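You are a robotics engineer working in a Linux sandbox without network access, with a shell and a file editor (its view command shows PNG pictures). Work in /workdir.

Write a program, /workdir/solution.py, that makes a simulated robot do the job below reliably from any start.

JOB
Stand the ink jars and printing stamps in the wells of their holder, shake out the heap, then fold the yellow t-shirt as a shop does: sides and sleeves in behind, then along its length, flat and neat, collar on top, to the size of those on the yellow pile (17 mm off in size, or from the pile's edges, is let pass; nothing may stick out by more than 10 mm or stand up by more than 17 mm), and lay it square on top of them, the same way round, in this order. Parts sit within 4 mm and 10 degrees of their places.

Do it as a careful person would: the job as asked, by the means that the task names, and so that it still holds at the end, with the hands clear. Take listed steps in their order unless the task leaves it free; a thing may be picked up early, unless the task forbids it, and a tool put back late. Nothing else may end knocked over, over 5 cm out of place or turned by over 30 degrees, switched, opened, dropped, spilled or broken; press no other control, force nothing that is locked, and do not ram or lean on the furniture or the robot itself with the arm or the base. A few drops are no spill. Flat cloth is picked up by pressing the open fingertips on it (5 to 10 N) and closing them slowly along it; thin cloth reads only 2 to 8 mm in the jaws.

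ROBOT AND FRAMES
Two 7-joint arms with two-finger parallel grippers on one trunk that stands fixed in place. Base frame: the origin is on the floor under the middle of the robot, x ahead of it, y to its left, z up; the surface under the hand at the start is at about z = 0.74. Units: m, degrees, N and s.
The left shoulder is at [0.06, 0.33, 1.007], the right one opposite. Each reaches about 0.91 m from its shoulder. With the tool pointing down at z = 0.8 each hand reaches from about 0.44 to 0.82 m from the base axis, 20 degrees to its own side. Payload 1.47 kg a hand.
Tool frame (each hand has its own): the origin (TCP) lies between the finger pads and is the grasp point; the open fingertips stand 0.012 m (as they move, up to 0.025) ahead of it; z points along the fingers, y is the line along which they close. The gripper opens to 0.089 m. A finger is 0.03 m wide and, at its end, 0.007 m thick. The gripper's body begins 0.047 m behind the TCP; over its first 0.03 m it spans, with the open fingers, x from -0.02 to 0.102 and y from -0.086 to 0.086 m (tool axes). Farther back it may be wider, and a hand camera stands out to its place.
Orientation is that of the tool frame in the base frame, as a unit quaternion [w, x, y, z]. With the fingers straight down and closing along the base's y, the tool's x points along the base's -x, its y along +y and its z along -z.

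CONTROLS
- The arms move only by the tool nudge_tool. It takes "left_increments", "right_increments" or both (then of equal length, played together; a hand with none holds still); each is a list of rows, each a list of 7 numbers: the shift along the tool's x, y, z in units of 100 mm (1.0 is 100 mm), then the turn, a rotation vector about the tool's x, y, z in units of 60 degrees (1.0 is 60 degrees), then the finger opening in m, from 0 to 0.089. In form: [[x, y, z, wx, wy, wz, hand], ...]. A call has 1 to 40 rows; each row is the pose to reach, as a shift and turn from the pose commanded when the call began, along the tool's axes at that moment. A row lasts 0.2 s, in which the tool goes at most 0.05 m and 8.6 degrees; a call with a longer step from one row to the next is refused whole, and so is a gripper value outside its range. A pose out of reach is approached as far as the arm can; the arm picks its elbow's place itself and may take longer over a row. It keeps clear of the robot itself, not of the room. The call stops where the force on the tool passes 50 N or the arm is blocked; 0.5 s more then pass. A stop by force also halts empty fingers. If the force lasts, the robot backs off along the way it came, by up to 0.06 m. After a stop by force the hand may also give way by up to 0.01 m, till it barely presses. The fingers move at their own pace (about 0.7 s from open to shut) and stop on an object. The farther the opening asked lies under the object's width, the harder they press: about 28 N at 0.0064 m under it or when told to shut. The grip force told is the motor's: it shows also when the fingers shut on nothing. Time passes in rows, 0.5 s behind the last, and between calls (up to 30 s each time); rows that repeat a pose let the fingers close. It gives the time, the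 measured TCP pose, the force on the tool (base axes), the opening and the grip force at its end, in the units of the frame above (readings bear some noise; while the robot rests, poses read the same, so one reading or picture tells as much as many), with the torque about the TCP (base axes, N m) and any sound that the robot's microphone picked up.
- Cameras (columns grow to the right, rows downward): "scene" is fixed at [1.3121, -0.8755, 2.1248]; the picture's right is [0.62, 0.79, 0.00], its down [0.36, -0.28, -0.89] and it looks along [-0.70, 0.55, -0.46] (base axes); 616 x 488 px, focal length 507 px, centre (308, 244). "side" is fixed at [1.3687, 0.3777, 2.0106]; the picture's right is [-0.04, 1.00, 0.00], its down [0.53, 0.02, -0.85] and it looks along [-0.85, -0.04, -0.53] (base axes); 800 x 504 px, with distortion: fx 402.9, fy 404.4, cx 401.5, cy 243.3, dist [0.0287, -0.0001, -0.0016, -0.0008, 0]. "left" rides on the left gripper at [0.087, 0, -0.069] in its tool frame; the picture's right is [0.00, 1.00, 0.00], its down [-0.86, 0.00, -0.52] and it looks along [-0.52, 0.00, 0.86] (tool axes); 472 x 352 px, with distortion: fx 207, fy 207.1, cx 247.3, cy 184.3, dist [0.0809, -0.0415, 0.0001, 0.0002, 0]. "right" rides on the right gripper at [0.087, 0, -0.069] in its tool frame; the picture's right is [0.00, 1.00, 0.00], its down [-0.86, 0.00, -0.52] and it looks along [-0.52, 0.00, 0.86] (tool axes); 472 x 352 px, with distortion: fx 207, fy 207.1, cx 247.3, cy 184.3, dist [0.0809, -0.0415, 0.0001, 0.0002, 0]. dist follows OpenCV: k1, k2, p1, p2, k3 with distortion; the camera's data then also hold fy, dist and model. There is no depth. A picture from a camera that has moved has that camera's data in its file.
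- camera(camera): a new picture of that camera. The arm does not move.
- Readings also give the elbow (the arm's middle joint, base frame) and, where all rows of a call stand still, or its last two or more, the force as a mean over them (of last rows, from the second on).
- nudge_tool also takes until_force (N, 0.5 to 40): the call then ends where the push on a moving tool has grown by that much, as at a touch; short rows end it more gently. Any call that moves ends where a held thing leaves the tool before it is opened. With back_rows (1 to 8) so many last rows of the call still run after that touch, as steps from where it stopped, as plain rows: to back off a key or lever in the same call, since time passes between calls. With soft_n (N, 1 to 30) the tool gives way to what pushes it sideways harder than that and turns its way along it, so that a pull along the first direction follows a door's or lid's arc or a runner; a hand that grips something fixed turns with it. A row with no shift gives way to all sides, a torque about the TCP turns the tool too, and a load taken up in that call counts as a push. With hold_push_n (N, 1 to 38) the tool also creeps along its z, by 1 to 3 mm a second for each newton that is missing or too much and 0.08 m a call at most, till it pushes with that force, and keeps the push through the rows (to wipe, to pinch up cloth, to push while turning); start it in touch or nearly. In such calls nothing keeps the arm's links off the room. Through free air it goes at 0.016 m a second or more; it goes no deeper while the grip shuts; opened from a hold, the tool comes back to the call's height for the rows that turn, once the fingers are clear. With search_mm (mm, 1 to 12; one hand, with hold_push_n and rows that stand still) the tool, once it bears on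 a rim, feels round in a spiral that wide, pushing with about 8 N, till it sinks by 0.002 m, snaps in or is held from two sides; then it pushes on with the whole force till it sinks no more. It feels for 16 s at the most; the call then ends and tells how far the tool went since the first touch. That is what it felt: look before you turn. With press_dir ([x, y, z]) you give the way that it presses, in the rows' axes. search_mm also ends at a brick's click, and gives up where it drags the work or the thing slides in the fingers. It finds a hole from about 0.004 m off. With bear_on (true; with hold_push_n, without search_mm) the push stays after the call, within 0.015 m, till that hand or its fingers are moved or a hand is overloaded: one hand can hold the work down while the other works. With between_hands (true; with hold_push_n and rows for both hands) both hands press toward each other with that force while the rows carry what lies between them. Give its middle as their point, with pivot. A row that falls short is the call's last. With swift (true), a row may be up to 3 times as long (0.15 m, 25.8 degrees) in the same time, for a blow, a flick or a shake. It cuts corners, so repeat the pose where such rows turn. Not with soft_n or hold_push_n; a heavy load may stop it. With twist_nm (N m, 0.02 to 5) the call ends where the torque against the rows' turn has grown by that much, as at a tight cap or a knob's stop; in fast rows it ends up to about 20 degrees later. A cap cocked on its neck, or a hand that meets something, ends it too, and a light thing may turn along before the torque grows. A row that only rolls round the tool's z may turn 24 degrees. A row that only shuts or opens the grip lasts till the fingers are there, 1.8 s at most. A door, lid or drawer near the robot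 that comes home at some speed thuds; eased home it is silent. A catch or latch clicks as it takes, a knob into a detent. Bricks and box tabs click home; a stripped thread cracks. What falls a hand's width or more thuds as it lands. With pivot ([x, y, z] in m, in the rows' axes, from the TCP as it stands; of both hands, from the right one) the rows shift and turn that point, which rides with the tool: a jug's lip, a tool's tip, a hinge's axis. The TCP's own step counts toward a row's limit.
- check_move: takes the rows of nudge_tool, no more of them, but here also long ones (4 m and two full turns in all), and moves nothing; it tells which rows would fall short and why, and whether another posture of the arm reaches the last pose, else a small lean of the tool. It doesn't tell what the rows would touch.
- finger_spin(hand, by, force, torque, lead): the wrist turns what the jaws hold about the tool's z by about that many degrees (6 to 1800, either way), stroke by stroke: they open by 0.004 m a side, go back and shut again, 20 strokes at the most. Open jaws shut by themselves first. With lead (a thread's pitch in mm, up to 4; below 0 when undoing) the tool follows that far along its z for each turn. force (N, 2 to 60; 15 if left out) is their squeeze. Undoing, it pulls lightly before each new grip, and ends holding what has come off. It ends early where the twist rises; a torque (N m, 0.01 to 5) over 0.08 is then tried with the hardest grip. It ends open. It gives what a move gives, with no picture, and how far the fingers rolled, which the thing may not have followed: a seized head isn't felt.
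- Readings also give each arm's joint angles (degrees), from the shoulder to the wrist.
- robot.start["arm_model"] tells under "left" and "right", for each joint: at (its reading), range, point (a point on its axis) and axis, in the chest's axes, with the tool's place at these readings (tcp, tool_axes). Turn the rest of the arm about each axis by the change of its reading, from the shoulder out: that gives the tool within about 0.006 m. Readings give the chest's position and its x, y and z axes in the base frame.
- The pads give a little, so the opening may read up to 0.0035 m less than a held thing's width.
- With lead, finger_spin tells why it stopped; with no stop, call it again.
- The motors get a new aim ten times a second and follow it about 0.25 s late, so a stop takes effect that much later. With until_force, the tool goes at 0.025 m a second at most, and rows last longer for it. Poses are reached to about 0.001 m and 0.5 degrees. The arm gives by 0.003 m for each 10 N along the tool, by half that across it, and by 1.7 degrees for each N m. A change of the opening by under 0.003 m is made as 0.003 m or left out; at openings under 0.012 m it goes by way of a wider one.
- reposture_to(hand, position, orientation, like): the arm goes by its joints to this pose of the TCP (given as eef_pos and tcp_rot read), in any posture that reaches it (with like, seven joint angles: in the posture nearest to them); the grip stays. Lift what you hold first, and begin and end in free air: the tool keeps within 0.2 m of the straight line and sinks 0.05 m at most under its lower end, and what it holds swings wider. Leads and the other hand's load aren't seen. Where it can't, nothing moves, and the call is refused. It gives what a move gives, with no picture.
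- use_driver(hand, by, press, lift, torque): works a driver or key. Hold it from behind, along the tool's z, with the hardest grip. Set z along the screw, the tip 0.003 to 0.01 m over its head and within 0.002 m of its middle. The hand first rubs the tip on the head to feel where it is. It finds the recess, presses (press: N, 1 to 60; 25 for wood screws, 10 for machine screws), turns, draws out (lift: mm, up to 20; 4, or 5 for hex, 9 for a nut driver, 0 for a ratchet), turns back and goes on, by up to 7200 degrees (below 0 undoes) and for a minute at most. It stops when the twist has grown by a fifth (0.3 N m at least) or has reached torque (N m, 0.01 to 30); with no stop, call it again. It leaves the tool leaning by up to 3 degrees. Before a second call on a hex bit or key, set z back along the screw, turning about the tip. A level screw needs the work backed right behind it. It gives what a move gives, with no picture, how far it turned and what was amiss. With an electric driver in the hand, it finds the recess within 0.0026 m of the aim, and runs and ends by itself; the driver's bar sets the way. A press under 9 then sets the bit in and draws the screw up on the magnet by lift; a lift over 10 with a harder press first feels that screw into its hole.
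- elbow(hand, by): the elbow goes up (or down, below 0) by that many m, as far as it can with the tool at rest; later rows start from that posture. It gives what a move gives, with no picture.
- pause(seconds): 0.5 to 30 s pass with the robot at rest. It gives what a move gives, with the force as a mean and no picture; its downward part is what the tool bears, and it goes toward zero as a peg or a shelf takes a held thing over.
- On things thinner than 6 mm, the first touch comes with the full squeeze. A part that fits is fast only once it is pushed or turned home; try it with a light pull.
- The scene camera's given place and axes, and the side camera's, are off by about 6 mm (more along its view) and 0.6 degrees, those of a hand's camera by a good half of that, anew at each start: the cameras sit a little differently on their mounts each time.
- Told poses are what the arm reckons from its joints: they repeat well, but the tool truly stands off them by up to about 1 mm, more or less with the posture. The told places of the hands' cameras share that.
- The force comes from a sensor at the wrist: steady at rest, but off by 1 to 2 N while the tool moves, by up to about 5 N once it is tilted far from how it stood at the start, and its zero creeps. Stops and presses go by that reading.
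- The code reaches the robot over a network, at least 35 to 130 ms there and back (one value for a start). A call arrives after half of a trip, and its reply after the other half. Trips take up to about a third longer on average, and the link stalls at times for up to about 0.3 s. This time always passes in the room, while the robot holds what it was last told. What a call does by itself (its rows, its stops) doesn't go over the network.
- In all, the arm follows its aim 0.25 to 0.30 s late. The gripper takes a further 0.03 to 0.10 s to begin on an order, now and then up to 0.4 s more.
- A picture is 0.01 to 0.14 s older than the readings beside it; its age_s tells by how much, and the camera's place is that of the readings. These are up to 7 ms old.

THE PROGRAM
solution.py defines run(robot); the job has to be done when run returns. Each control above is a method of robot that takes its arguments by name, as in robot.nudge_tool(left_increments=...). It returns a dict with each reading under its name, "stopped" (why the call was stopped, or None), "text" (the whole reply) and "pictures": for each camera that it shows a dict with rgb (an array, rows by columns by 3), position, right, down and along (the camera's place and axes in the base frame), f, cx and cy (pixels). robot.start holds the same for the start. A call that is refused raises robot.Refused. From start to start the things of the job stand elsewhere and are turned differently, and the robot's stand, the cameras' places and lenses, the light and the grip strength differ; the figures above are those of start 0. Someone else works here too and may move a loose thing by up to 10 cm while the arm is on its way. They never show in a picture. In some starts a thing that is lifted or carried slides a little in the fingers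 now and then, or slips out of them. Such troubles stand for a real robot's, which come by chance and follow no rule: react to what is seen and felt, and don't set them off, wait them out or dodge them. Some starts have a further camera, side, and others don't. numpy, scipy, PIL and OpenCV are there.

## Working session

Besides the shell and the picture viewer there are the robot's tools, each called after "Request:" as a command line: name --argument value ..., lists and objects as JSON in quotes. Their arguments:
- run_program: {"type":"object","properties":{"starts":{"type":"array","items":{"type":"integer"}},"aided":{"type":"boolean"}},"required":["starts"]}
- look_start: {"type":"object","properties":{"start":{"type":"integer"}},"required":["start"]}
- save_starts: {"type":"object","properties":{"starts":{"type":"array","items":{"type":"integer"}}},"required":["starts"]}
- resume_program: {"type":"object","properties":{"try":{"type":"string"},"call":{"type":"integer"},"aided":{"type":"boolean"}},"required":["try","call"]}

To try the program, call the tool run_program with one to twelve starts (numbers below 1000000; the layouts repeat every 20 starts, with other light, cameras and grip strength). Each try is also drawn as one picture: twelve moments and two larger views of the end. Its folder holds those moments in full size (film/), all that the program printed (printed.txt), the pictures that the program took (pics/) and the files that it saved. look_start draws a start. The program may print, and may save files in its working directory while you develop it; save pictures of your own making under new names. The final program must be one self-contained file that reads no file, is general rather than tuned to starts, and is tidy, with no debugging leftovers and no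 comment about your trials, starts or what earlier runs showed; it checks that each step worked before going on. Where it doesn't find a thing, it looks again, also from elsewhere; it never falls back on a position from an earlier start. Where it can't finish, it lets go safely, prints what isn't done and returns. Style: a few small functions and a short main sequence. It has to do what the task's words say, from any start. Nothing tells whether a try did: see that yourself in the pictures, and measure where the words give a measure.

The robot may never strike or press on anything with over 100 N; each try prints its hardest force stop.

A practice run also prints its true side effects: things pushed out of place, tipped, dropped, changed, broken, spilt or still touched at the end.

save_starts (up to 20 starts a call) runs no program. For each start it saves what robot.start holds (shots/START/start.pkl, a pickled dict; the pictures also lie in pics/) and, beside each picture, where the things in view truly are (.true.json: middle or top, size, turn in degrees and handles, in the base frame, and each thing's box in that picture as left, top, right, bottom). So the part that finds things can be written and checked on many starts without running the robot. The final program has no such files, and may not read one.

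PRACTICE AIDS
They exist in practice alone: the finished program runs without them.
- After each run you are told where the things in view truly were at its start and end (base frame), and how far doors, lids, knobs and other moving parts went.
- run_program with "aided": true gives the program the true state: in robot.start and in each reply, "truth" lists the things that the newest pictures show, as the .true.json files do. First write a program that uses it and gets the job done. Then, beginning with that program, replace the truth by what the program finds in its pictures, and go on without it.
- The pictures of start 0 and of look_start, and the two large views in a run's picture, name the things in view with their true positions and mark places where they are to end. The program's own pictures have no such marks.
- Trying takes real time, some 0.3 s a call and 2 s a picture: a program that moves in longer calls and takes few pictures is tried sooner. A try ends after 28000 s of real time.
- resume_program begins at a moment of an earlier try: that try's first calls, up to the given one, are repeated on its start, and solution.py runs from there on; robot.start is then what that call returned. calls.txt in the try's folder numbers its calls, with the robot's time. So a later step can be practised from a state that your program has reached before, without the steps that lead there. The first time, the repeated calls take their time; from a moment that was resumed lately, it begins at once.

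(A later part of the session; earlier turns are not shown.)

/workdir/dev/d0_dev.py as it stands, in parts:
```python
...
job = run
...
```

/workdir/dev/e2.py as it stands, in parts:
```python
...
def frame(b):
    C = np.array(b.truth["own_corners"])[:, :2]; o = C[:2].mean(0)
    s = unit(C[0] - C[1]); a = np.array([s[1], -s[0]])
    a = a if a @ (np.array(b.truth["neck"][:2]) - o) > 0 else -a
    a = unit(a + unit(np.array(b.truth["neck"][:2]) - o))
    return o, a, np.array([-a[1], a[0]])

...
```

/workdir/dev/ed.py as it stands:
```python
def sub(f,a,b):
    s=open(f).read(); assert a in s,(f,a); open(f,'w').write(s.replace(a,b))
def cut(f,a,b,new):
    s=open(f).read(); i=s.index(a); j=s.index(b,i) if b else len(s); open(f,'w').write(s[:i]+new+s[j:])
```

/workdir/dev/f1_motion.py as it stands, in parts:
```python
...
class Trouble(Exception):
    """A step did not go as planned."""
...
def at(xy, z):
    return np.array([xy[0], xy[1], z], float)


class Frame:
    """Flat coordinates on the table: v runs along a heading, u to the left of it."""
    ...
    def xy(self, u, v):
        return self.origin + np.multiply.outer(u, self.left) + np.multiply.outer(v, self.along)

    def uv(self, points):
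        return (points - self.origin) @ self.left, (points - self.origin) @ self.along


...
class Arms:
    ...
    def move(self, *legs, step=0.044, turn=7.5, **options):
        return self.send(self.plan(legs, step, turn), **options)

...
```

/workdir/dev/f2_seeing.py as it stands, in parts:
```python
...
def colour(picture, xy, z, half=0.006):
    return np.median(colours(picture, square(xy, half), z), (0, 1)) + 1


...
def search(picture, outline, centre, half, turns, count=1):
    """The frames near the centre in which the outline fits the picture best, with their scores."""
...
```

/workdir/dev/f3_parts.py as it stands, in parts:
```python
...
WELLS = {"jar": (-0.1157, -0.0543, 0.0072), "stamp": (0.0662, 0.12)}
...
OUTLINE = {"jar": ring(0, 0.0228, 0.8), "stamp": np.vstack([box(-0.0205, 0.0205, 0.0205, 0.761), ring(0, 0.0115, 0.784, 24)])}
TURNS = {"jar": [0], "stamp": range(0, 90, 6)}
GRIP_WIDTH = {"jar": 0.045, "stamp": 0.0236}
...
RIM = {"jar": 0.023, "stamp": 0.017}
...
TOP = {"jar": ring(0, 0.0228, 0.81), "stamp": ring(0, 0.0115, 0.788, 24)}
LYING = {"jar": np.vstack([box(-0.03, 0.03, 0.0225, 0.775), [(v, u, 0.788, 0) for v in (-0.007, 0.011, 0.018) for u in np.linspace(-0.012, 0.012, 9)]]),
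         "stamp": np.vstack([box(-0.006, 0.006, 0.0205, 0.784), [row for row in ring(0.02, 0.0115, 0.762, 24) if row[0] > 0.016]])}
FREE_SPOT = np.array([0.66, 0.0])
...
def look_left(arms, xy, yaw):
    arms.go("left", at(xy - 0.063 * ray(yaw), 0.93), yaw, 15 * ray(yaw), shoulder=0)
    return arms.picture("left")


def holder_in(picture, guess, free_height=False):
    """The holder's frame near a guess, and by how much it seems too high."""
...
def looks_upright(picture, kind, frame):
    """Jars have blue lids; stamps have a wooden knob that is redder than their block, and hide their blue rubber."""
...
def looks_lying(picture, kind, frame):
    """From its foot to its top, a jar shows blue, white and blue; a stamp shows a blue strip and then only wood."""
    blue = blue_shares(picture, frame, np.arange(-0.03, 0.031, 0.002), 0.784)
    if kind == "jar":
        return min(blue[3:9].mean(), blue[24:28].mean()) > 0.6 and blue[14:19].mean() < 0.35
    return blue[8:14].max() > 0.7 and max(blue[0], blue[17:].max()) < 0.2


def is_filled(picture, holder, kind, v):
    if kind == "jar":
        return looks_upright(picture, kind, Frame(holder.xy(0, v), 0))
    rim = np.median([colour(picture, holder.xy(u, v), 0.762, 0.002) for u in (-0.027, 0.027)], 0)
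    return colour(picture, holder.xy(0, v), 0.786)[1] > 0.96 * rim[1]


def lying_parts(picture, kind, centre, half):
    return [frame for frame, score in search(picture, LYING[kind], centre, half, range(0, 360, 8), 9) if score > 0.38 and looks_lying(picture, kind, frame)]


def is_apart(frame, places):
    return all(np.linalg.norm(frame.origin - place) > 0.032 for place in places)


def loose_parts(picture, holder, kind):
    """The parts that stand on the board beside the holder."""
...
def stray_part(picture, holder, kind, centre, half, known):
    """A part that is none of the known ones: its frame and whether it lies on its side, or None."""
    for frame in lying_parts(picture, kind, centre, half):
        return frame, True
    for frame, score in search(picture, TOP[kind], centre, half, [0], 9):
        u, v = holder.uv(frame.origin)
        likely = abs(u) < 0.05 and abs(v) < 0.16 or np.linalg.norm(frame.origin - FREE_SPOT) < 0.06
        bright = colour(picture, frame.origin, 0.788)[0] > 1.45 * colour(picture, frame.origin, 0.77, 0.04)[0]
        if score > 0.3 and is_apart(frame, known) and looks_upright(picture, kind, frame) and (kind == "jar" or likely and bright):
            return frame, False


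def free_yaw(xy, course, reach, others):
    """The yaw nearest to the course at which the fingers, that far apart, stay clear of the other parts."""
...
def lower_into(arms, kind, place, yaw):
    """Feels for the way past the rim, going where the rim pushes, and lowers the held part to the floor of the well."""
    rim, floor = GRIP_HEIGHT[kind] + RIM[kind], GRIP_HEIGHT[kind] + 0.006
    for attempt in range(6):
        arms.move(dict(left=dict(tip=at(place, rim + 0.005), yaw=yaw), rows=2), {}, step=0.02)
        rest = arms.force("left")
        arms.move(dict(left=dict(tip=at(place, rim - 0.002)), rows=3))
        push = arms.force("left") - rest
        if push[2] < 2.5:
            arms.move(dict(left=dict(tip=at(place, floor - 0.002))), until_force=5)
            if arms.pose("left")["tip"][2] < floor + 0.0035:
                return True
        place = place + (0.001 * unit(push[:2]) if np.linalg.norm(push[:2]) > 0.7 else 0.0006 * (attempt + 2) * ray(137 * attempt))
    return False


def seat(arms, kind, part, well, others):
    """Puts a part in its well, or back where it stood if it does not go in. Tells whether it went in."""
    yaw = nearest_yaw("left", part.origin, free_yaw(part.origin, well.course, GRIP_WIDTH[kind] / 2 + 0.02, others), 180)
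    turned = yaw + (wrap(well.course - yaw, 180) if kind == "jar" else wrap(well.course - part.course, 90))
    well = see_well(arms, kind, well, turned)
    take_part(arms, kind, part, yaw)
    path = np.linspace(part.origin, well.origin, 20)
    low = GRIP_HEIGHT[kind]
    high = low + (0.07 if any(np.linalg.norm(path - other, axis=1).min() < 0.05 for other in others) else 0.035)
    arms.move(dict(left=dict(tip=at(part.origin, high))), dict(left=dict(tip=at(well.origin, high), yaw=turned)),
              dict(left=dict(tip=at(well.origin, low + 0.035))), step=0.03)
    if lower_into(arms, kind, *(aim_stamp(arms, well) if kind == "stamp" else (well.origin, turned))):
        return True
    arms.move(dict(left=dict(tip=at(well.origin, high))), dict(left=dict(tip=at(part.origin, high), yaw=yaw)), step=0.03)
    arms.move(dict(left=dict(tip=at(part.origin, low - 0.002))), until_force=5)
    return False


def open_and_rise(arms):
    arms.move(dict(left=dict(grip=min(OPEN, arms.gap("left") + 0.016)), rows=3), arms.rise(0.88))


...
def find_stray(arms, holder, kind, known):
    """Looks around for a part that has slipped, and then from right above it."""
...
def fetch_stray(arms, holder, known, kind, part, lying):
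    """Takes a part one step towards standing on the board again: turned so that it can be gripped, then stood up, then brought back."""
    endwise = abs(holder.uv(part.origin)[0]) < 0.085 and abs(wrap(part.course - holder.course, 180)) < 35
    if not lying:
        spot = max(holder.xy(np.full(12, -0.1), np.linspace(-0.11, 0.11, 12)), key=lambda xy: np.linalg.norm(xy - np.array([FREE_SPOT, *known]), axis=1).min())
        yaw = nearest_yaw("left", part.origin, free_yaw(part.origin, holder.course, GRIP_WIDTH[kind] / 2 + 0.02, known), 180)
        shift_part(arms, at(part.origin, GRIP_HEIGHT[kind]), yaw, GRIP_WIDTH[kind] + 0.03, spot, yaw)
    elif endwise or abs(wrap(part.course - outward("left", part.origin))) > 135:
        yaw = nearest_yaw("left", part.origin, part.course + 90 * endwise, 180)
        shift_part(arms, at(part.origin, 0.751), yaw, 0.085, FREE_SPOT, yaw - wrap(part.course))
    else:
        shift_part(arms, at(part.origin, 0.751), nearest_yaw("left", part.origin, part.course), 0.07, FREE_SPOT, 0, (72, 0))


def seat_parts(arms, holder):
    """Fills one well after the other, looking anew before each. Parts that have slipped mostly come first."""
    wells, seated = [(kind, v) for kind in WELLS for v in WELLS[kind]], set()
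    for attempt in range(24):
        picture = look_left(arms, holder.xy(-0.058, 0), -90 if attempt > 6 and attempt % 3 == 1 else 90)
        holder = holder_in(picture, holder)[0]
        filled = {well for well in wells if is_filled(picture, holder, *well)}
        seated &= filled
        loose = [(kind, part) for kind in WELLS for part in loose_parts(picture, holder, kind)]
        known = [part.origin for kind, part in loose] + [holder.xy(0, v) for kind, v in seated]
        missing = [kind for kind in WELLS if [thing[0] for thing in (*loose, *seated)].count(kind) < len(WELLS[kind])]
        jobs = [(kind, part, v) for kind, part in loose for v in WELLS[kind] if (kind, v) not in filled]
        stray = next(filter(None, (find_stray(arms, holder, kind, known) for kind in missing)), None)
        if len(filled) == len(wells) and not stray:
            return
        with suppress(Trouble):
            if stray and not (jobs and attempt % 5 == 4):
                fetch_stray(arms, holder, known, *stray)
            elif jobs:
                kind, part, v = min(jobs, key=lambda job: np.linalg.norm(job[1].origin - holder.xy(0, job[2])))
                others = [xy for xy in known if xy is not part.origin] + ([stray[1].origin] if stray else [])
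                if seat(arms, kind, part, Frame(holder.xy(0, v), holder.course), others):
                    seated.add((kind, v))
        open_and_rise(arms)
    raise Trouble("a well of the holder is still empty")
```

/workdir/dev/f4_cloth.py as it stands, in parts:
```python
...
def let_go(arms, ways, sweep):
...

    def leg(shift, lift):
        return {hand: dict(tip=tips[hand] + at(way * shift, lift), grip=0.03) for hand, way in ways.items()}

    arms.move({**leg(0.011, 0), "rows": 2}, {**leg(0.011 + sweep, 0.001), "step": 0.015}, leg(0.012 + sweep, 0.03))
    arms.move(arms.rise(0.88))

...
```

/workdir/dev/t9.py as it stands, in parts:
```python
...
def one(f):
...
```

```bash
cd /workdir/dev; python3 - <<'E'
from ed import *
f='f3_parts.py'
cut(f,'def lying_parts','def is_apart','''def lying_parts(picture, kind, centre, half):
    fits = [fit for first in range(0, 360, 90) for fit in search(picture, LYING[kind], centre, half, range(first, first + 90, 9), 6)]
    return [frame for frame, score in sorted(fits, key=lambda fit: -fit[1]) if score > 0.38 and looks_lying(picture, kind, frame)]


''')
sub(f,'''    for frame, score in search(picture, TOP[kind], centre, half, [0], 9):
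        u, v = holder.uv(frame.origin)
        likely = abs(u) < 0.05 and abs(v) < 0.16 or np.linalg.norm(frame.origin - FREE_SPOT) < 0.06
        bright = colour(picture, frame.origin, 0.788)[0] > 1.45 * colour(picture, frame.origin, 0.77, 0.04)[0]
        if score > 0.3 and is_apart(frame, known) and looks_upright(picture, kind, frame) and (kind == "jar" or likely and bright):
            return frame, False
''','''    for frame, score in search(picture, TOP[kind], centre, half, [0], 9) + search(picture, OUTLINE[kind], centre, half, TURNS[kind], 9):
        u, v = holder.uv(frame.origin)
        likely = -0.14 < u < 0.05 and abs(v) < 0.155 or np.linalg.norm(frame.origin - FREE_SPOT) < 0.06
        clear = score > 0.47 or colour(picture, frame.origin, 0.788)[0] > 1.45 * colour(picture, frame.origin, 0.77, 0.04)[0]
        if score > 0.3 and is_apart(frame, known) and looks_upright(picture, kind, frame) and (kind == "jar" or likely and clear):
            return frame, False
''')
sub(f,'''    high = low + (0.07 if any(np.linalg.norm(path - other, axis=1).min() < 0.05 for other in others) else 0.035)
    arms.move(dict(left=dict(tip=at(part.origin, high))), dict(left=dict(tip=at(well.origin, high), yaw=turned)),
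              dict(left=dict(tip=at(well.origin, low + 0.035))), step=0.03)
''','''    high = low + (0.08 if any(np.linalg.norm(path - other, axis=1).min() < 0.05 for other in others) else RIM[kind] + 0.022)
    arms.move(dict(left=dict(tip=at(part.origin, high))), dict(left=dict(tip=at(well.origin, high), yaw=turned)),
              dict(left=dict(tip=at(well.origin, low + RIM[kind] + 0.022))), step=0.03)
''')
sub(f,'''    for attempt in range(6):
        arms.move(dict(left=dict(tip=at(place, rim + 0.005), yaw=yaw), rows=2), {}, step=0.02)
''','''    if arms.move(dict(left=dict(tip=at(place, rim + 0.005), yaw=yaw)), until_force=5):
        return False
    for attempt in range(6):
        arms.move(dict(left=dict(tip=at(place, rim + 0.005)), rows=2), {}, step=0.02)
''')
sub(f,'free_yaw(part.origin, holder.course, GRIP_WIDTH','free_yaw(part.origin, holder.course + 90, GRIP_WIDTH')
cut(f,'def seat_parts',None,'''def survey(picture, holder, seated):
    """The wells that look filled, the loose parts paired with empty wells, the places of known parts and the kinds that lack one."""
    filled = {(kind, v) for kind in WELLS for v in WELLS[kind] if is_filled(picture, holder, kind, v)}
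    loose = [(kind, part) for kind in WELLS for part in loose_parts(picture, holder, kind)]
    jobs = [(kind, part, v) for kind, part in loose for v in WELLS[kind] if (kind, v) not in filled]
    known = [(kind, part.origin) for kind, part in loose] + [(kind, holder.xy(0, v)) for kind, v in seated & filled]
    missing = [kind for kind in WELLS if sum(other == kind for other, xy in known) < len(WELLS[kind])]
    return filled, sorted(jobs, key=lambda job: np.linalg.norm(job[1].origin - holder.xy(0, job[2]))), [xy for kind, xy in known], missing


def seat_parts(arms, holder):
    """Fills one well after the other, looking anew before each. A part that has slipped, or would not be taken, is first stood afresh."""
    seated, tried = set(), []
    for attempt in range(24):
        picture = look_left(arms, holder.xy(-0.058, 0), -90 if attempt > 6 and attempt % 3 == 1 else 90)
        holder = holder_in(picture, holder)[0]
        filled, jobs, known, missing = survey(picture, holder, seated)
        stray = next(filter(None, (find_stray(arms, holder, kind, known) for kind in missing)), None)
        if len(filled) == sum(map(len, WELLS.values())) and not stray:
            return
        if jobs and not stray and not is_apart(jobs[0][1], tried):
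            stray, tried = (*jobs[0][:2], False), []
        with suppress(Trouble):
            if stray and not (jobs and attempt % 5 == 4):
                fetch_stray(arms, holder, known, *stray)
            elif jobs:
                kind, part, v = jobs[0]
                seated, tried = seated & filled, [part.origin]
                if seat(arms, kind, part, Frame(holder.xy(0, v), holder.course), [xy for xy in known if xy is not part.origin]):
                    seated.add((kind, v))
        open_and_rise(arms)
    raise Trouble("a well of the holder is still empty")
''')
f='f4_cloth.py'
sub(f,'''    def leg(shift, lift):
        return {hand: dict(tip=tips[hand] + at(way * shift, lift), grip=0.03) for hand, way in ways.items()}

    arms.move({**leg(0.011, 0), "rows": 2}, {**leg(0.011 + sweep, 0.001), "step": 0.015}, leg(0.012 + sweep, 0.03))
''','''    def leg(shift, lift, grip=0.03):
        return {hand: dict(tip=tips[hand] + at(way * shift, lift), grip=grip) for hand, way in ways.items()}

    arms.move({**leg(0.011, 0), "rows": 2}, {**leg(0.011 + sweep, 0.001), "step": 0.015}, leg(0.012 + sweep, 0.035), {**leg(0.012 + sweep, 0.045, 0.065), "rows": 2})
''')
E
time python3 t9.py 2 021 022
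```

```text
filled jar TN 377
filled jar TP 226
filled stamp FP 3
    s/021_start2/shot_014_rawbadpart.pkl 0.0662
    s/021_start3/shot_017_rawbadpart.pkl 0.12
    s/022_start4/shot_009_rawbadpart.pkl 0.0662
filled stamp TN 282
filled stamp TP 117
loose jar TP 297
loose stamp FN 1
    runs/022_start2/shot_040_rawpart.pkl [0.482, 0.216, 0.767]
loose stamp FP 5
    /021_start11/shot_009_rawbadpart.pkl [0.409, 0.118]
    runs/022_start3/shot_023_rawpart.pkl [0.523, 0.182]
    runs/022_start3/shot_033_rawpart.pkl [0.524, 0.183]
    s/022_start3/shot_083_rawbadpart.pkl [0.524, 0.182]
    s/022_start3/shot_085_rawbadpart.pkl [0.523, 0.188]
loose stamp TP 224
stray0 jar FP 18
    s/021_start0/shot_014_rawbadpart.pkl [0.61, 0.034] []
    s/021_start3/shot_007_rawbadpart.pkl [0.402, 0.268] [([0.391, 0.256, 0.787], 53)]
    s/022_start2/shot_024_rawbadpart.pkl [0.432, 0.267] [([0.441, 0.255, 0.787], 43)]
    s/022_start5/shot_073_rawbadpart.pkl [0.633, 0.04] []
    /runs/022_start7/shot_052_rawbad.pkl [0.445, 0.215] []
stray0 jar TP 15
stray0 stamp FP 66
    uns/021_start0/shot_003_rawstart.pkl [0.505, 0.244] []
    uns/021_start8/shot_003_rawstart.pkl [0.504, 0.242] []
    uns/022_start10/shot_058_rawpart.pkl [0.543, 0.11] []
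    s/022_start3/shot_053_rawbadpart.pkl [0.523, 0.182] [([0.521, 0.191, 0.774], 37)]
    /runs/022_start7/shot_060_rawbad.pkl [0.547, 0.121] []
stray0 stamp TP 68
stray1 jar FN 11
    s/022_start5/shot_081_rawbadpart.pkl [ 0.7 -0. ] [([0.699, -0.002, 0.762], 89)]
    /runs/022_start7/shot_042_rawbad.pkl [0.46 0.25] [([0.447, 0.256, 0.787], 59)]
    /runs/022_start7/shot_046_rawbad.pkl [0.44 0.21] [([0.447, 0.256, 0.787], 59)]
    /runs/022_start7/shot_058_rawbad.pkl [0.43 0.17] [([0.447, 0.256, 0.787], 59)]
    /runs/022_start7/shot_064_rawbad.pkl [0.43 0.17] [([0.447, 0.256, 0.787], 59)]
stray1 jar TP 128
stray1 stamp FN 12
    s/021_start0/shot_028_rawbadpart.pkl [0.56 0.04] [([0.511, 0.16, 0.763], 112)]
    /021_start10/shot_029_rawbadpart.pkl [0.44 0.22] [([0.4, 0.198, 0.763], 112)]
    runs/021_start11/shot_055_rawbad.pkl [0.56 0.04] [([0.521, 0.17, 0.765], 90)]
    uns/022_start10/shot_054_rawpart.pkl [0.58 0.17] [([0.577, 0.165, 0.763], 112)]
stray1 stamp FP 3
    runs/022_start1/shot_063_rawpart.pkl [0.426, 0.236] []
    s/022_start3/shot_065_rawbadpart.pkl [0.419, 0.247] []
    s/022_start5/shot_029_rawbadpart.pkl [0.327, 0.182] []
stray1 stamp TP 79
real	3m1.428s
user	5m38.951s
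sys	0m16.584s
```

```bash
cd /workdir/dev; wc -l f*.py d0_dev.py; cat mk.py; cat f1_motion.py f2_seeing.py
```

```text
  199 f1_motion.py
  128 f2_seeing.py
  262 f3_parts.py
  143 f4_cloth.py
  196 f5_shirt.py
  141 f6_pile.py
   43 f7_main.py
   79 d0_dev.py
 1191 total
import sys, pickle, glob
K={tuple(pickle.load(open(f'/workdir/shots/{i}/start.pkl','rb'))['left_eef_pos'][:2]):i for i in range(20)}
src=''.join(open(f).read()+'\n' for f in sorted(glob.glob('/workdir/dev/f[0-9]_*.py'))+['/workdir/dev/d0_dev.py']+sys.argv[1:])
src+=f"\nKEYS={K}\ndef start_no(robot):\n    p=robot.start['left_eef_pos']\n    return KEYS[min(KEYS,key=lambda k:abs(k[0]-p[0])+abs(k[1]-p[1]))]\n"
compile(src,'s','exec'); open('/workdir/solution.py','w').write(src)
"""Seats the ink jars and stamps, shakes out and folds the yellow t-shirt, and lays it on the pile."""
from contextlib import suppress

import cv2
import numpy as np
from scipy.ndimage import gaussian_filter1d, map_coordinates
from scipy.optimize import least_squares, minimize
from scipy.spatial.transform import Rotation
from scipy.stats import theilslopes

TABLE = 0.74
OPEN = 0.089
HANDS = ("left", "right")
SIDE = {"left": 1, "right": -1}
SHOULDER = {"left": np.array([0.06, 0.33, 1.007]), "right": np.array([0.06, -0.33, 1.007])}
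PARKED = {"left": np.array([0.36, 0.4, 1.0]), "right": np.array([0.42, -0.45, 1.0])}


class Trouble(Exception):
    """A step did not go as planned."""


# ---------------------------------------------------------------- geometry

def unit(v):
    return np.asarray(v, float) / np.linalg.norm(v)


def ray(degrees):
    return np.array([np.cos(np.radians(degrees)), np.sin(np.radians(degrees))])


def heading(v):
    return float(np.degrees(np.arctan2(v[1], v[0])))


def wrap(angle, span=360):
    return (angle + span / 2) % span - span / 2


def at(xy, z):
    return np.array([xy[0], xy[1], z], float)


class Frame:
    """Flat coordinates on the table: v runs along a heading, u to the left of it."""

    def __init__(self, origin, course):
        self.origin, self.course = np.asarray(origin, float), course
        self.along, self.left = ray(course), ray(course + 90)

    def xy(self, u, v):
        return self.origin + np.multiply.outer(u, self.left) + np.multiply.outer(v, self.along)

    def uv(self, points):
        return (points - self.origin) @ self.left, (points - self.origin) @ self.along


def outward(hand, point):
    """Heading from the hand's shoulder to a point."""
    return heading(np.asarray(point)[:2] - SHOULDER[hand][:2])


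def nearest_yaw(hand, point, yaw, span=360):
    """The yaw, give or take whole spans, that is farthest from the wrist's end stops."""
    return outward(hand, point) + wrap(yaw - outward(hand, point), span)


# ---------------------------------------------------------------- motion
# A hand's pose is a dict: tip (the lowest point of the fingers, under their middle), yaw (the
# heading of its camera side), lean (degrees by which the fingers swing along x and y) and grip.

def tool_rotation(yaw, lean):
    return Rotation.from_rotvec([lean[1], -lean[0], 0], degrees=True) * Rotation.from_euler("xz", [180, yaw], degrees=True)


def tip_offset(rotation, grip):
    """From the TCP to the tip."""
    axes = rotation.as_matrix()
    length = np.sqrt(0.055 ** 2 - max(grip / 2 - 0.009, 0) ** 2) - 0.03
    return axes[:, 2] * length - [0, 0, 0.013 * abs(axes[2, 0]) + (grip / 2 + 0.005) * abs(axes[2, 1])]


def lean_to_reach(hand, tip, lean=(0, 0), favoured=(0, 0)):
    """The wanted lean, with as much added outwards or inwards (or towards a favoured way) as the arm needs to reach the tip."""
    leans = np.asarray(lean) + np.outer(np.arange(0, 70, 0.25), [1, -1]).reshape(-1, 1) * unit(ray(outward(hand, tip)) + favoured)
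    tilt = np.radians(np.linalg.norm(leans, axis=1, keepdims=True))
    fingers = np.hstack([np.radians(leans) * np.sinc(tilt / np.pi), -np.cos(tilt)])
    wrist = tip - 0.271 * fingers - SHOULDER[hand]
    span = np.hypot((wrist * fingers).sum(1), np.linalg.norm(np.cross(wrist, fingers), axis=1) - 0.076)
    return leans[np.argmin(np.abs(span - span.clip(0.17, 0.632)))]


class Arms:
    def __init__(self, robot):
        self.robot = robot
        self.state = robot.start
        self.grip = {hand: self.felt_grip(hand) for hand in HANDS}
        self.camera_shift = {hand: np.zeros(3) for hand in HANDS}

    def felt_grip(self, hand):
        return 0.0 if self.state[hand + "_grip_force"] > 5 else min(OPEN, self.gap(hand))

    def gap(self, hand):
        return self.state[hand + "_finger_gap"]

    def force(self, hand):
        return np.array(self.state[hand + "_ft_force"], float)

    def tcp(self, hand):
        return np.array(self.state[hand + "_eef_pos"], float), Rotation.from_quat(np.roll(self.state[hand + "_tcp_rot"], -1))

    def pose(self, hand):
        position, rotation = self.tcp(hand)
        fingers = rotation.apply([0, 0, 1])
        lean = ray(heading(fingers)) * np.degrees(np.arctan2(np.hypot(*fingers[:2]), -fingers[2]))
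        yaw = heading((rotation.inv() * tool_rotation(0, lean)).apply([1, 0, 0]))
        wound = outward(hand, position) + SIDE[hand] * self.state[hand + "_joint angles"][6]
        return dict(tip=position + tip_offset(rotation, self.grip[hand]), yaw=wound + wrap(yaw - wound), lean=lean, grip=self.grip[hand])

    def plan(self, legs, step, turn):
        """Rows of (TCP, rotation, grip) for each hand. A leg maps hands to the parts of their poses that change."""
        now = {hand: self.pose(hand) for leg in legs for hand in leg if hand in HANDS}
        rows = {hand: [] for hand in now}
        for leg in legs:
            goal = {hand: {key: np.asarray(value, float) for key, value in {**now[hand], **leg.get(hand, {})}.items()} for hand in now}

            def between(hand, share):
                tip, yaw, lean, grip = (now[hand][key] + share * (goal[hand][key] - now[hand][key]) for key in ("tip", "yaw", "lean", "grip"))
                rotation = tool_rotation(np.clip(yaw, outward(hand, tip) - 146, outward(hand, tip) + 146), lean_to_reach(hand, tip, lean))
                return tip - tip_offset(rotation, grip), rotation, float(np.clip(grip, 0, OPEN))

            shares = np.linspace(0, 1, 13)
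            cost = np.full(12, leg.get("rows", 1) / 12.01)
            for hand in now:
                path = [between(hand, share) for share in shares]
                cost = np.maximum(cost, [max(np.linalg.norm(b[0] - a[0]) / leg.get("step", step), np.degrees((a[1].inv() * b[1]).magnitude()) / turn)
                                         for a, b in zip(path, path[1:])])
            total = np.append(0, np.cumsum(cost))
            for share in np.interp(np.linspace(0, total[-1], int(np.ceil(total[-1])) + 1)[1:], total, shares):
                for hand in now:
                    rows[hand].append(between(hand, share))
            now = goal
        return rows

    def send(self, rows, **options):
        """Plays the rows; each call's rows count from where the tools then are, and long steps are split."""
        limit = 3 if options.get("swift") else 1
        while any(rows.values()):
            start = {hand: self.tcp(hand) for hand in rows}
            last, tables = dict(start), {hand: [] for hand in rows}
            while all(rows.values()) and all(len(table) < 40 for table in tables.values()):
                size = max(max(np.linalg.norm(rows[hand][0][0] - last[hand][0]) / 0.049, np.degrees((last[hand][1].inv() * rows[hand][0][1]).magnitude()) / 8.4) for hand in rows)
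                share = 1 / np.ceil(max(size / limit, 1))
                for hand, (origin, axes) in start.items():
                    (position, rotation), (goal, turned, grip) = last[hand][:2], rows[hand].pop(0) if share == 1 else rows[hand][0]
                    last[hand] = position + share * (goal - position), rotation * Rotation.from_rotvec(share * (rotation.inv() * turned).as_rotvec()), grip
                    tables[hand].append([*axes.inv().apply(last[hand][0] - origin) * 10, *(axes.inv() * last[hand][1]).as_rotvec(degrees=True) / 60, grip])
            self.state = self.robot.nudge_tool(**{hand + "_increments": np.array(table).tolist() for hand, table in tables.items()}, **options)
            stopped = self.state["stopped"]
            short = any(np.linalg.norm(self.tcp(hand)[0] - last[hand][0]) > 0.012 for hand in rows)
            for hand in rows:
                self.grip[hand] = last[hand][2] if not (stopped or short) else self.felt_grip(hand)
            if stopped and "until_force" in options and "changed by" in stopped:
                return True
            if stopped or short:
                raise Trouble(stopped or "an arm fell short of its goal")
        return False

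    def go(self, hand, tip, yaw, lean=(0, 0), shoulder=20):
        """Takes the empty hand through free air to a pose, with its elbow up and a little outwards."""
        rotation = tool_rotation(yaw, lean_to_reach(hand, np.asarray(tip, float), lean))
        inward = -SIDE[hand] * outward(hand, tip)
        posture = [inward - 25, shoulder, 25, 120, -10, 50, wrap(SIDE[hand] * yaw + inward)]
        try:
            self.state = self.robot.reposture_to(hand=hand, position=(tip - tip_offset(rotation, self.grip[hand])).tolist(),
                                                 orientation=np.roll(rotation.as_quat(), 1).tolist(), like=posture)
        except self.robot.Refused as refusal:
            raise Trouble(f"the {hand} arm found no way: {refusal}")

    def move(self, *legs, step=0.044, turn=7.5, **options):
        return self.send(self.plan(legs, step, turn), **options)

    def rise(self, height):
        """The leg that takes the hands up to that height, if they are lower. The left one leans away from under the right arm."""
        tips = {hand: self.pose(hand)["tip"] for hand in HANDS}
        leg = {hand: dict(tip=at(tip, height)) for hand, tip in tips.items() if tip[2] < height}
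        if "left" in leg and tips["left"][1] < -0.1:
            leg["left"]["lean"] = 28 * ray(outward("left", tips["left"]))
        return leg

    def park(self, hand):
        if np.linalg.norm(self.pose(hand)["tip"] - PARKED[hand]) > 0.02:
            self.go(hand, PARKED[hand], 0, shoulder=-20)

    def picture(self, hand):
        picture = dict(self.robot.camera(camera=hand)["pictures"][hand])
        picture["position"] = picture["position"] + self.tcp(hand)[1].apply(self.camera_shift[hand])
        return picture

# ---------------------------------------------------------------- seeing

CORNER, CELL, CELLS = np.array([0.1, -0.95]), 0.002, (420, 680)


def project(picture, points):
    """Pixels (column, row) of points in the base frame."""
    offset = np.asarray(points, float) - picture["position"]
    depth = np.maximum(offset @ picture["along"], 1e-3)
    x, y = offset @ picture["right"] / depth, offset @ picture["down"] / depth
    k1, k2, p1, p2, k3 = picture.get("dist", np.zeros(5))
    r2 = np.minimum(x * x + y * y, 2.4)
    radial = 1 + k1 * r2 + k2 * r2 ** 2 + k3 * r2 ** 3
    return np.stack([picture["cx"] + picture["f"] * (x * radial + 2 * p1 * x * y + p2 * (r2 + 2 * x * x)),
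                     picture["cy"] + picture.get("fy", picture["f"]) * (y * radial + p1 * (r2 + 2 * y * y) + 2 * p2 * x * y)], -1)


def colours(picture, xy, z):
    """What the picture shows at a grid of places on the level plane at height z."""
    pixels = project(picture, np.dstack([xy, np.full(xy.shape[:2], z)])).astype(np.float32)
    return cv2.remap(picture["rgb"].astype(np.float32), pixels, None, cv2.INTER_LINEAR)


def square(centre, half, cell=CELL):
    size = round(half / cell)
    return centre + cell * (np.indices((2 * size + 1,) * 2).transpose(1, 2, 0) - size)


def colour(picture, xy, z, half=0.006):
    return np.median(colours(picture, square(xy, half), z), (0, 1)) + 1


class Patch:
    """A yellow patch as seen from above."""

    def __init__(self, mask):
        mask = mask.astype(np.uint8)
        rim = max(cv2.findContours(mask, cv2.RETR_EXTERNAL, cv2.CHAIN_APPROX_NONE)[0], key=len)
        cv2.drawContours(mask, [rim], 0, 1, -1)
        self.rim = (CORNER + CELL * rim[:, 0, ::-1]).astype(np.float32)
        self.points = CORNER + CELL * np.argwhere(mask)
        self.centre, self.area = self.points.mean(0), len(self.points) * CELL ** 2
        inside, outside = (cv2.distanceTransform(m, cv2.DIST_L2, 5) for m in (mask, 1 - mask))
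        self.field = cv2.GaussianBlur(np.where(mask, 0.5 - inside, outside - 0.5).astype(np.float32), (0, 0), 1) * CELL

    def distance(self, points):
        """How far the points lie outside the patch."""
        return map_coordinates(self.field, ((np.atleast_2d(points) - CORNER) / CELL).T, order=1, mode="nearest")

    def sides(self, frame, rows):
        """The least and the greatest u in each of these rows of the frame."""
        u, v = frame.uv(self.points)
        return np.array([(u[abs(v - row) < 0.003].min(initial=1), u[abs(v - row) < 0.003].max(initial=-1)) for row in rows]).T

    def ends(self, frame, columns):
        """The least and the greatest v in each of these columns of the frame."""
        return self.sides(Frame(frame.origin, frame.course - 90), -np.asarray(columns))


def yellow_patches(picture, z):
    view = colours(picture, CORNER + CELL * np.indices(CELLS).transpose(1, 2, 0), z)
    red, green, blue = cv2.GaussianBlur(view, (0, 0), 0.8).transpose(2, 0, 1)
    yellow = (red - blue > 0.42 * red + 4) & (green > 0.55 * red) & (green - blue > 0.35 * green)
    if yellow.any():
        yellow &= red - blue > 0.42 * np.median((red - blue)[yellow])
    count, labels, stats, _ = cv2.connectedComponentsWithStats(cv2.morphologyEx(yellow.astype(np.uint8), cv2.MORPH_OPEN, np.ones((3, 3))))
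    return [Patch(labels == k) for k in range(1, count) if stats[k, 4] * CELL ** 2 > 0.012]


# Rigid things are found by their edges. An outline has rows of (v, u, z, heading of the edge's normal).

def ring(v, radius, z, count=36):
    return np.array([[*([v, 0] + radius * ray(angle)), z, angle] for angle in np.arange(count) * 360 / count])


def box(v0, v1, half, z):
    corners = np.array([(v0, -half), (v1, -half), (v1, half), (v0, half)])
    return np.array([[*point, z, heading(b - a) - 90] for a, b in zip(corners, np.roll(corners, -1, 0))
                     for point in np.linspace(a, b, int(np.linalg.norm(b - a) / 0.004))[1:-1]])


def edge_field(picture, xy, z):
    """For each place of a grid, the edge there as a complex number: twice its normal's heading, and its strength up to 1."""
    view = cv2.GaussianBlur(np.log(colours(picture, xy, z) + 10), (0, 0), 0.35)
    field = (((np.gradient(view, axis=0) + 1j * np.gradient(view, axis=1)) / CELL) ** 2).sum(2)
    return field / np.sqrt(abs(field) + 1) / (np.sqrt(abs(field)) + 60)


def search(picture, outline, centre, half, turns, count=1):
    """The frames near the centre in which the outline fits the picture best, with their scores."""
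    xy = square(centre, half)
    fields = {z: np.fft.fft2(edge_field(picture, xy, z)) for z in set(outline[:, 2])}
    scores = []
    for turn in turns:
        total = 0
        for z, field in fields.items():
            rows = outline[outline[:, 2] == z]
            kernel = np.zeros(field.shape, complex)
            np.add.at(kernel, tuple(np.round(Frame((0, 0), turn).xy(rows[:, 1], rows[:, 0]) / CELL).astype(int).T), np.exp(2j * np.radians(rows[:, 3] + turn)))
            total = total + field * np.fft.fft2(kernel).conj()
        scores.append(np.fft.ifft2(total).real / len(outline))
    best, turn = np.max(scores, 0), np.argmax(scores, 0)
    found = []
    for _ in range(count):
        peak = np.unravel_index(best.argmax(), best.shape)
        found.append((Frame(xy[peak], turns[turn[peak]]), best[peak]))
        best[np.linalg.norm(xy - xy[peak], axis=2) < 0.03] = -1
    return found


def refine(picture, outline, frame, free_height=False):
    """Moves the outline onto the sharpest edges: its frame, and by how much it had to be raised."""
    image = cv2.GaussianBlur(np.log(picture["rgb"].astype(np.float32) + 10), (0, 0), 0.7)
    sides = outline[:, :2] + np.multiply.outer([-0.0008, 0.0008], ray(outline[:, 3]).T)

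    def moved(change):
        return Frame(frame.origin + change[:2] / 1000, frame.course + change[2]), change[3:].sum() / 1000

    def misfit(change):
        there, raised = moved(change)
        pixels = project(picture, np.dstack([there.xy(sides[..., 1], sides[..., 0]), np.tile(outline[:, 2] + raised, (2, 1))]))
        step = np.linalg.norm([np.diff(map_coordinates(image[..., k], pixels.T[::-1], order=1, mode="nearest"))[:, 0] for k in range(3)], axis=0)
        return -np.mean(step / (step + 0.2))

    size = 4 if free_height else 3
    start = min((np.array([x, y, 0, 0][:size], float) for x in range(-3, 4) for y in range(-3, 4)), key=misfit)
    return moved(minimize(misfit, start, method="Nelder-Mead", options=dict(initial_simplex=start + np.eye(size + 1, size) * 1.5, xatol=0.05, fatol=1e-4)).x)
```

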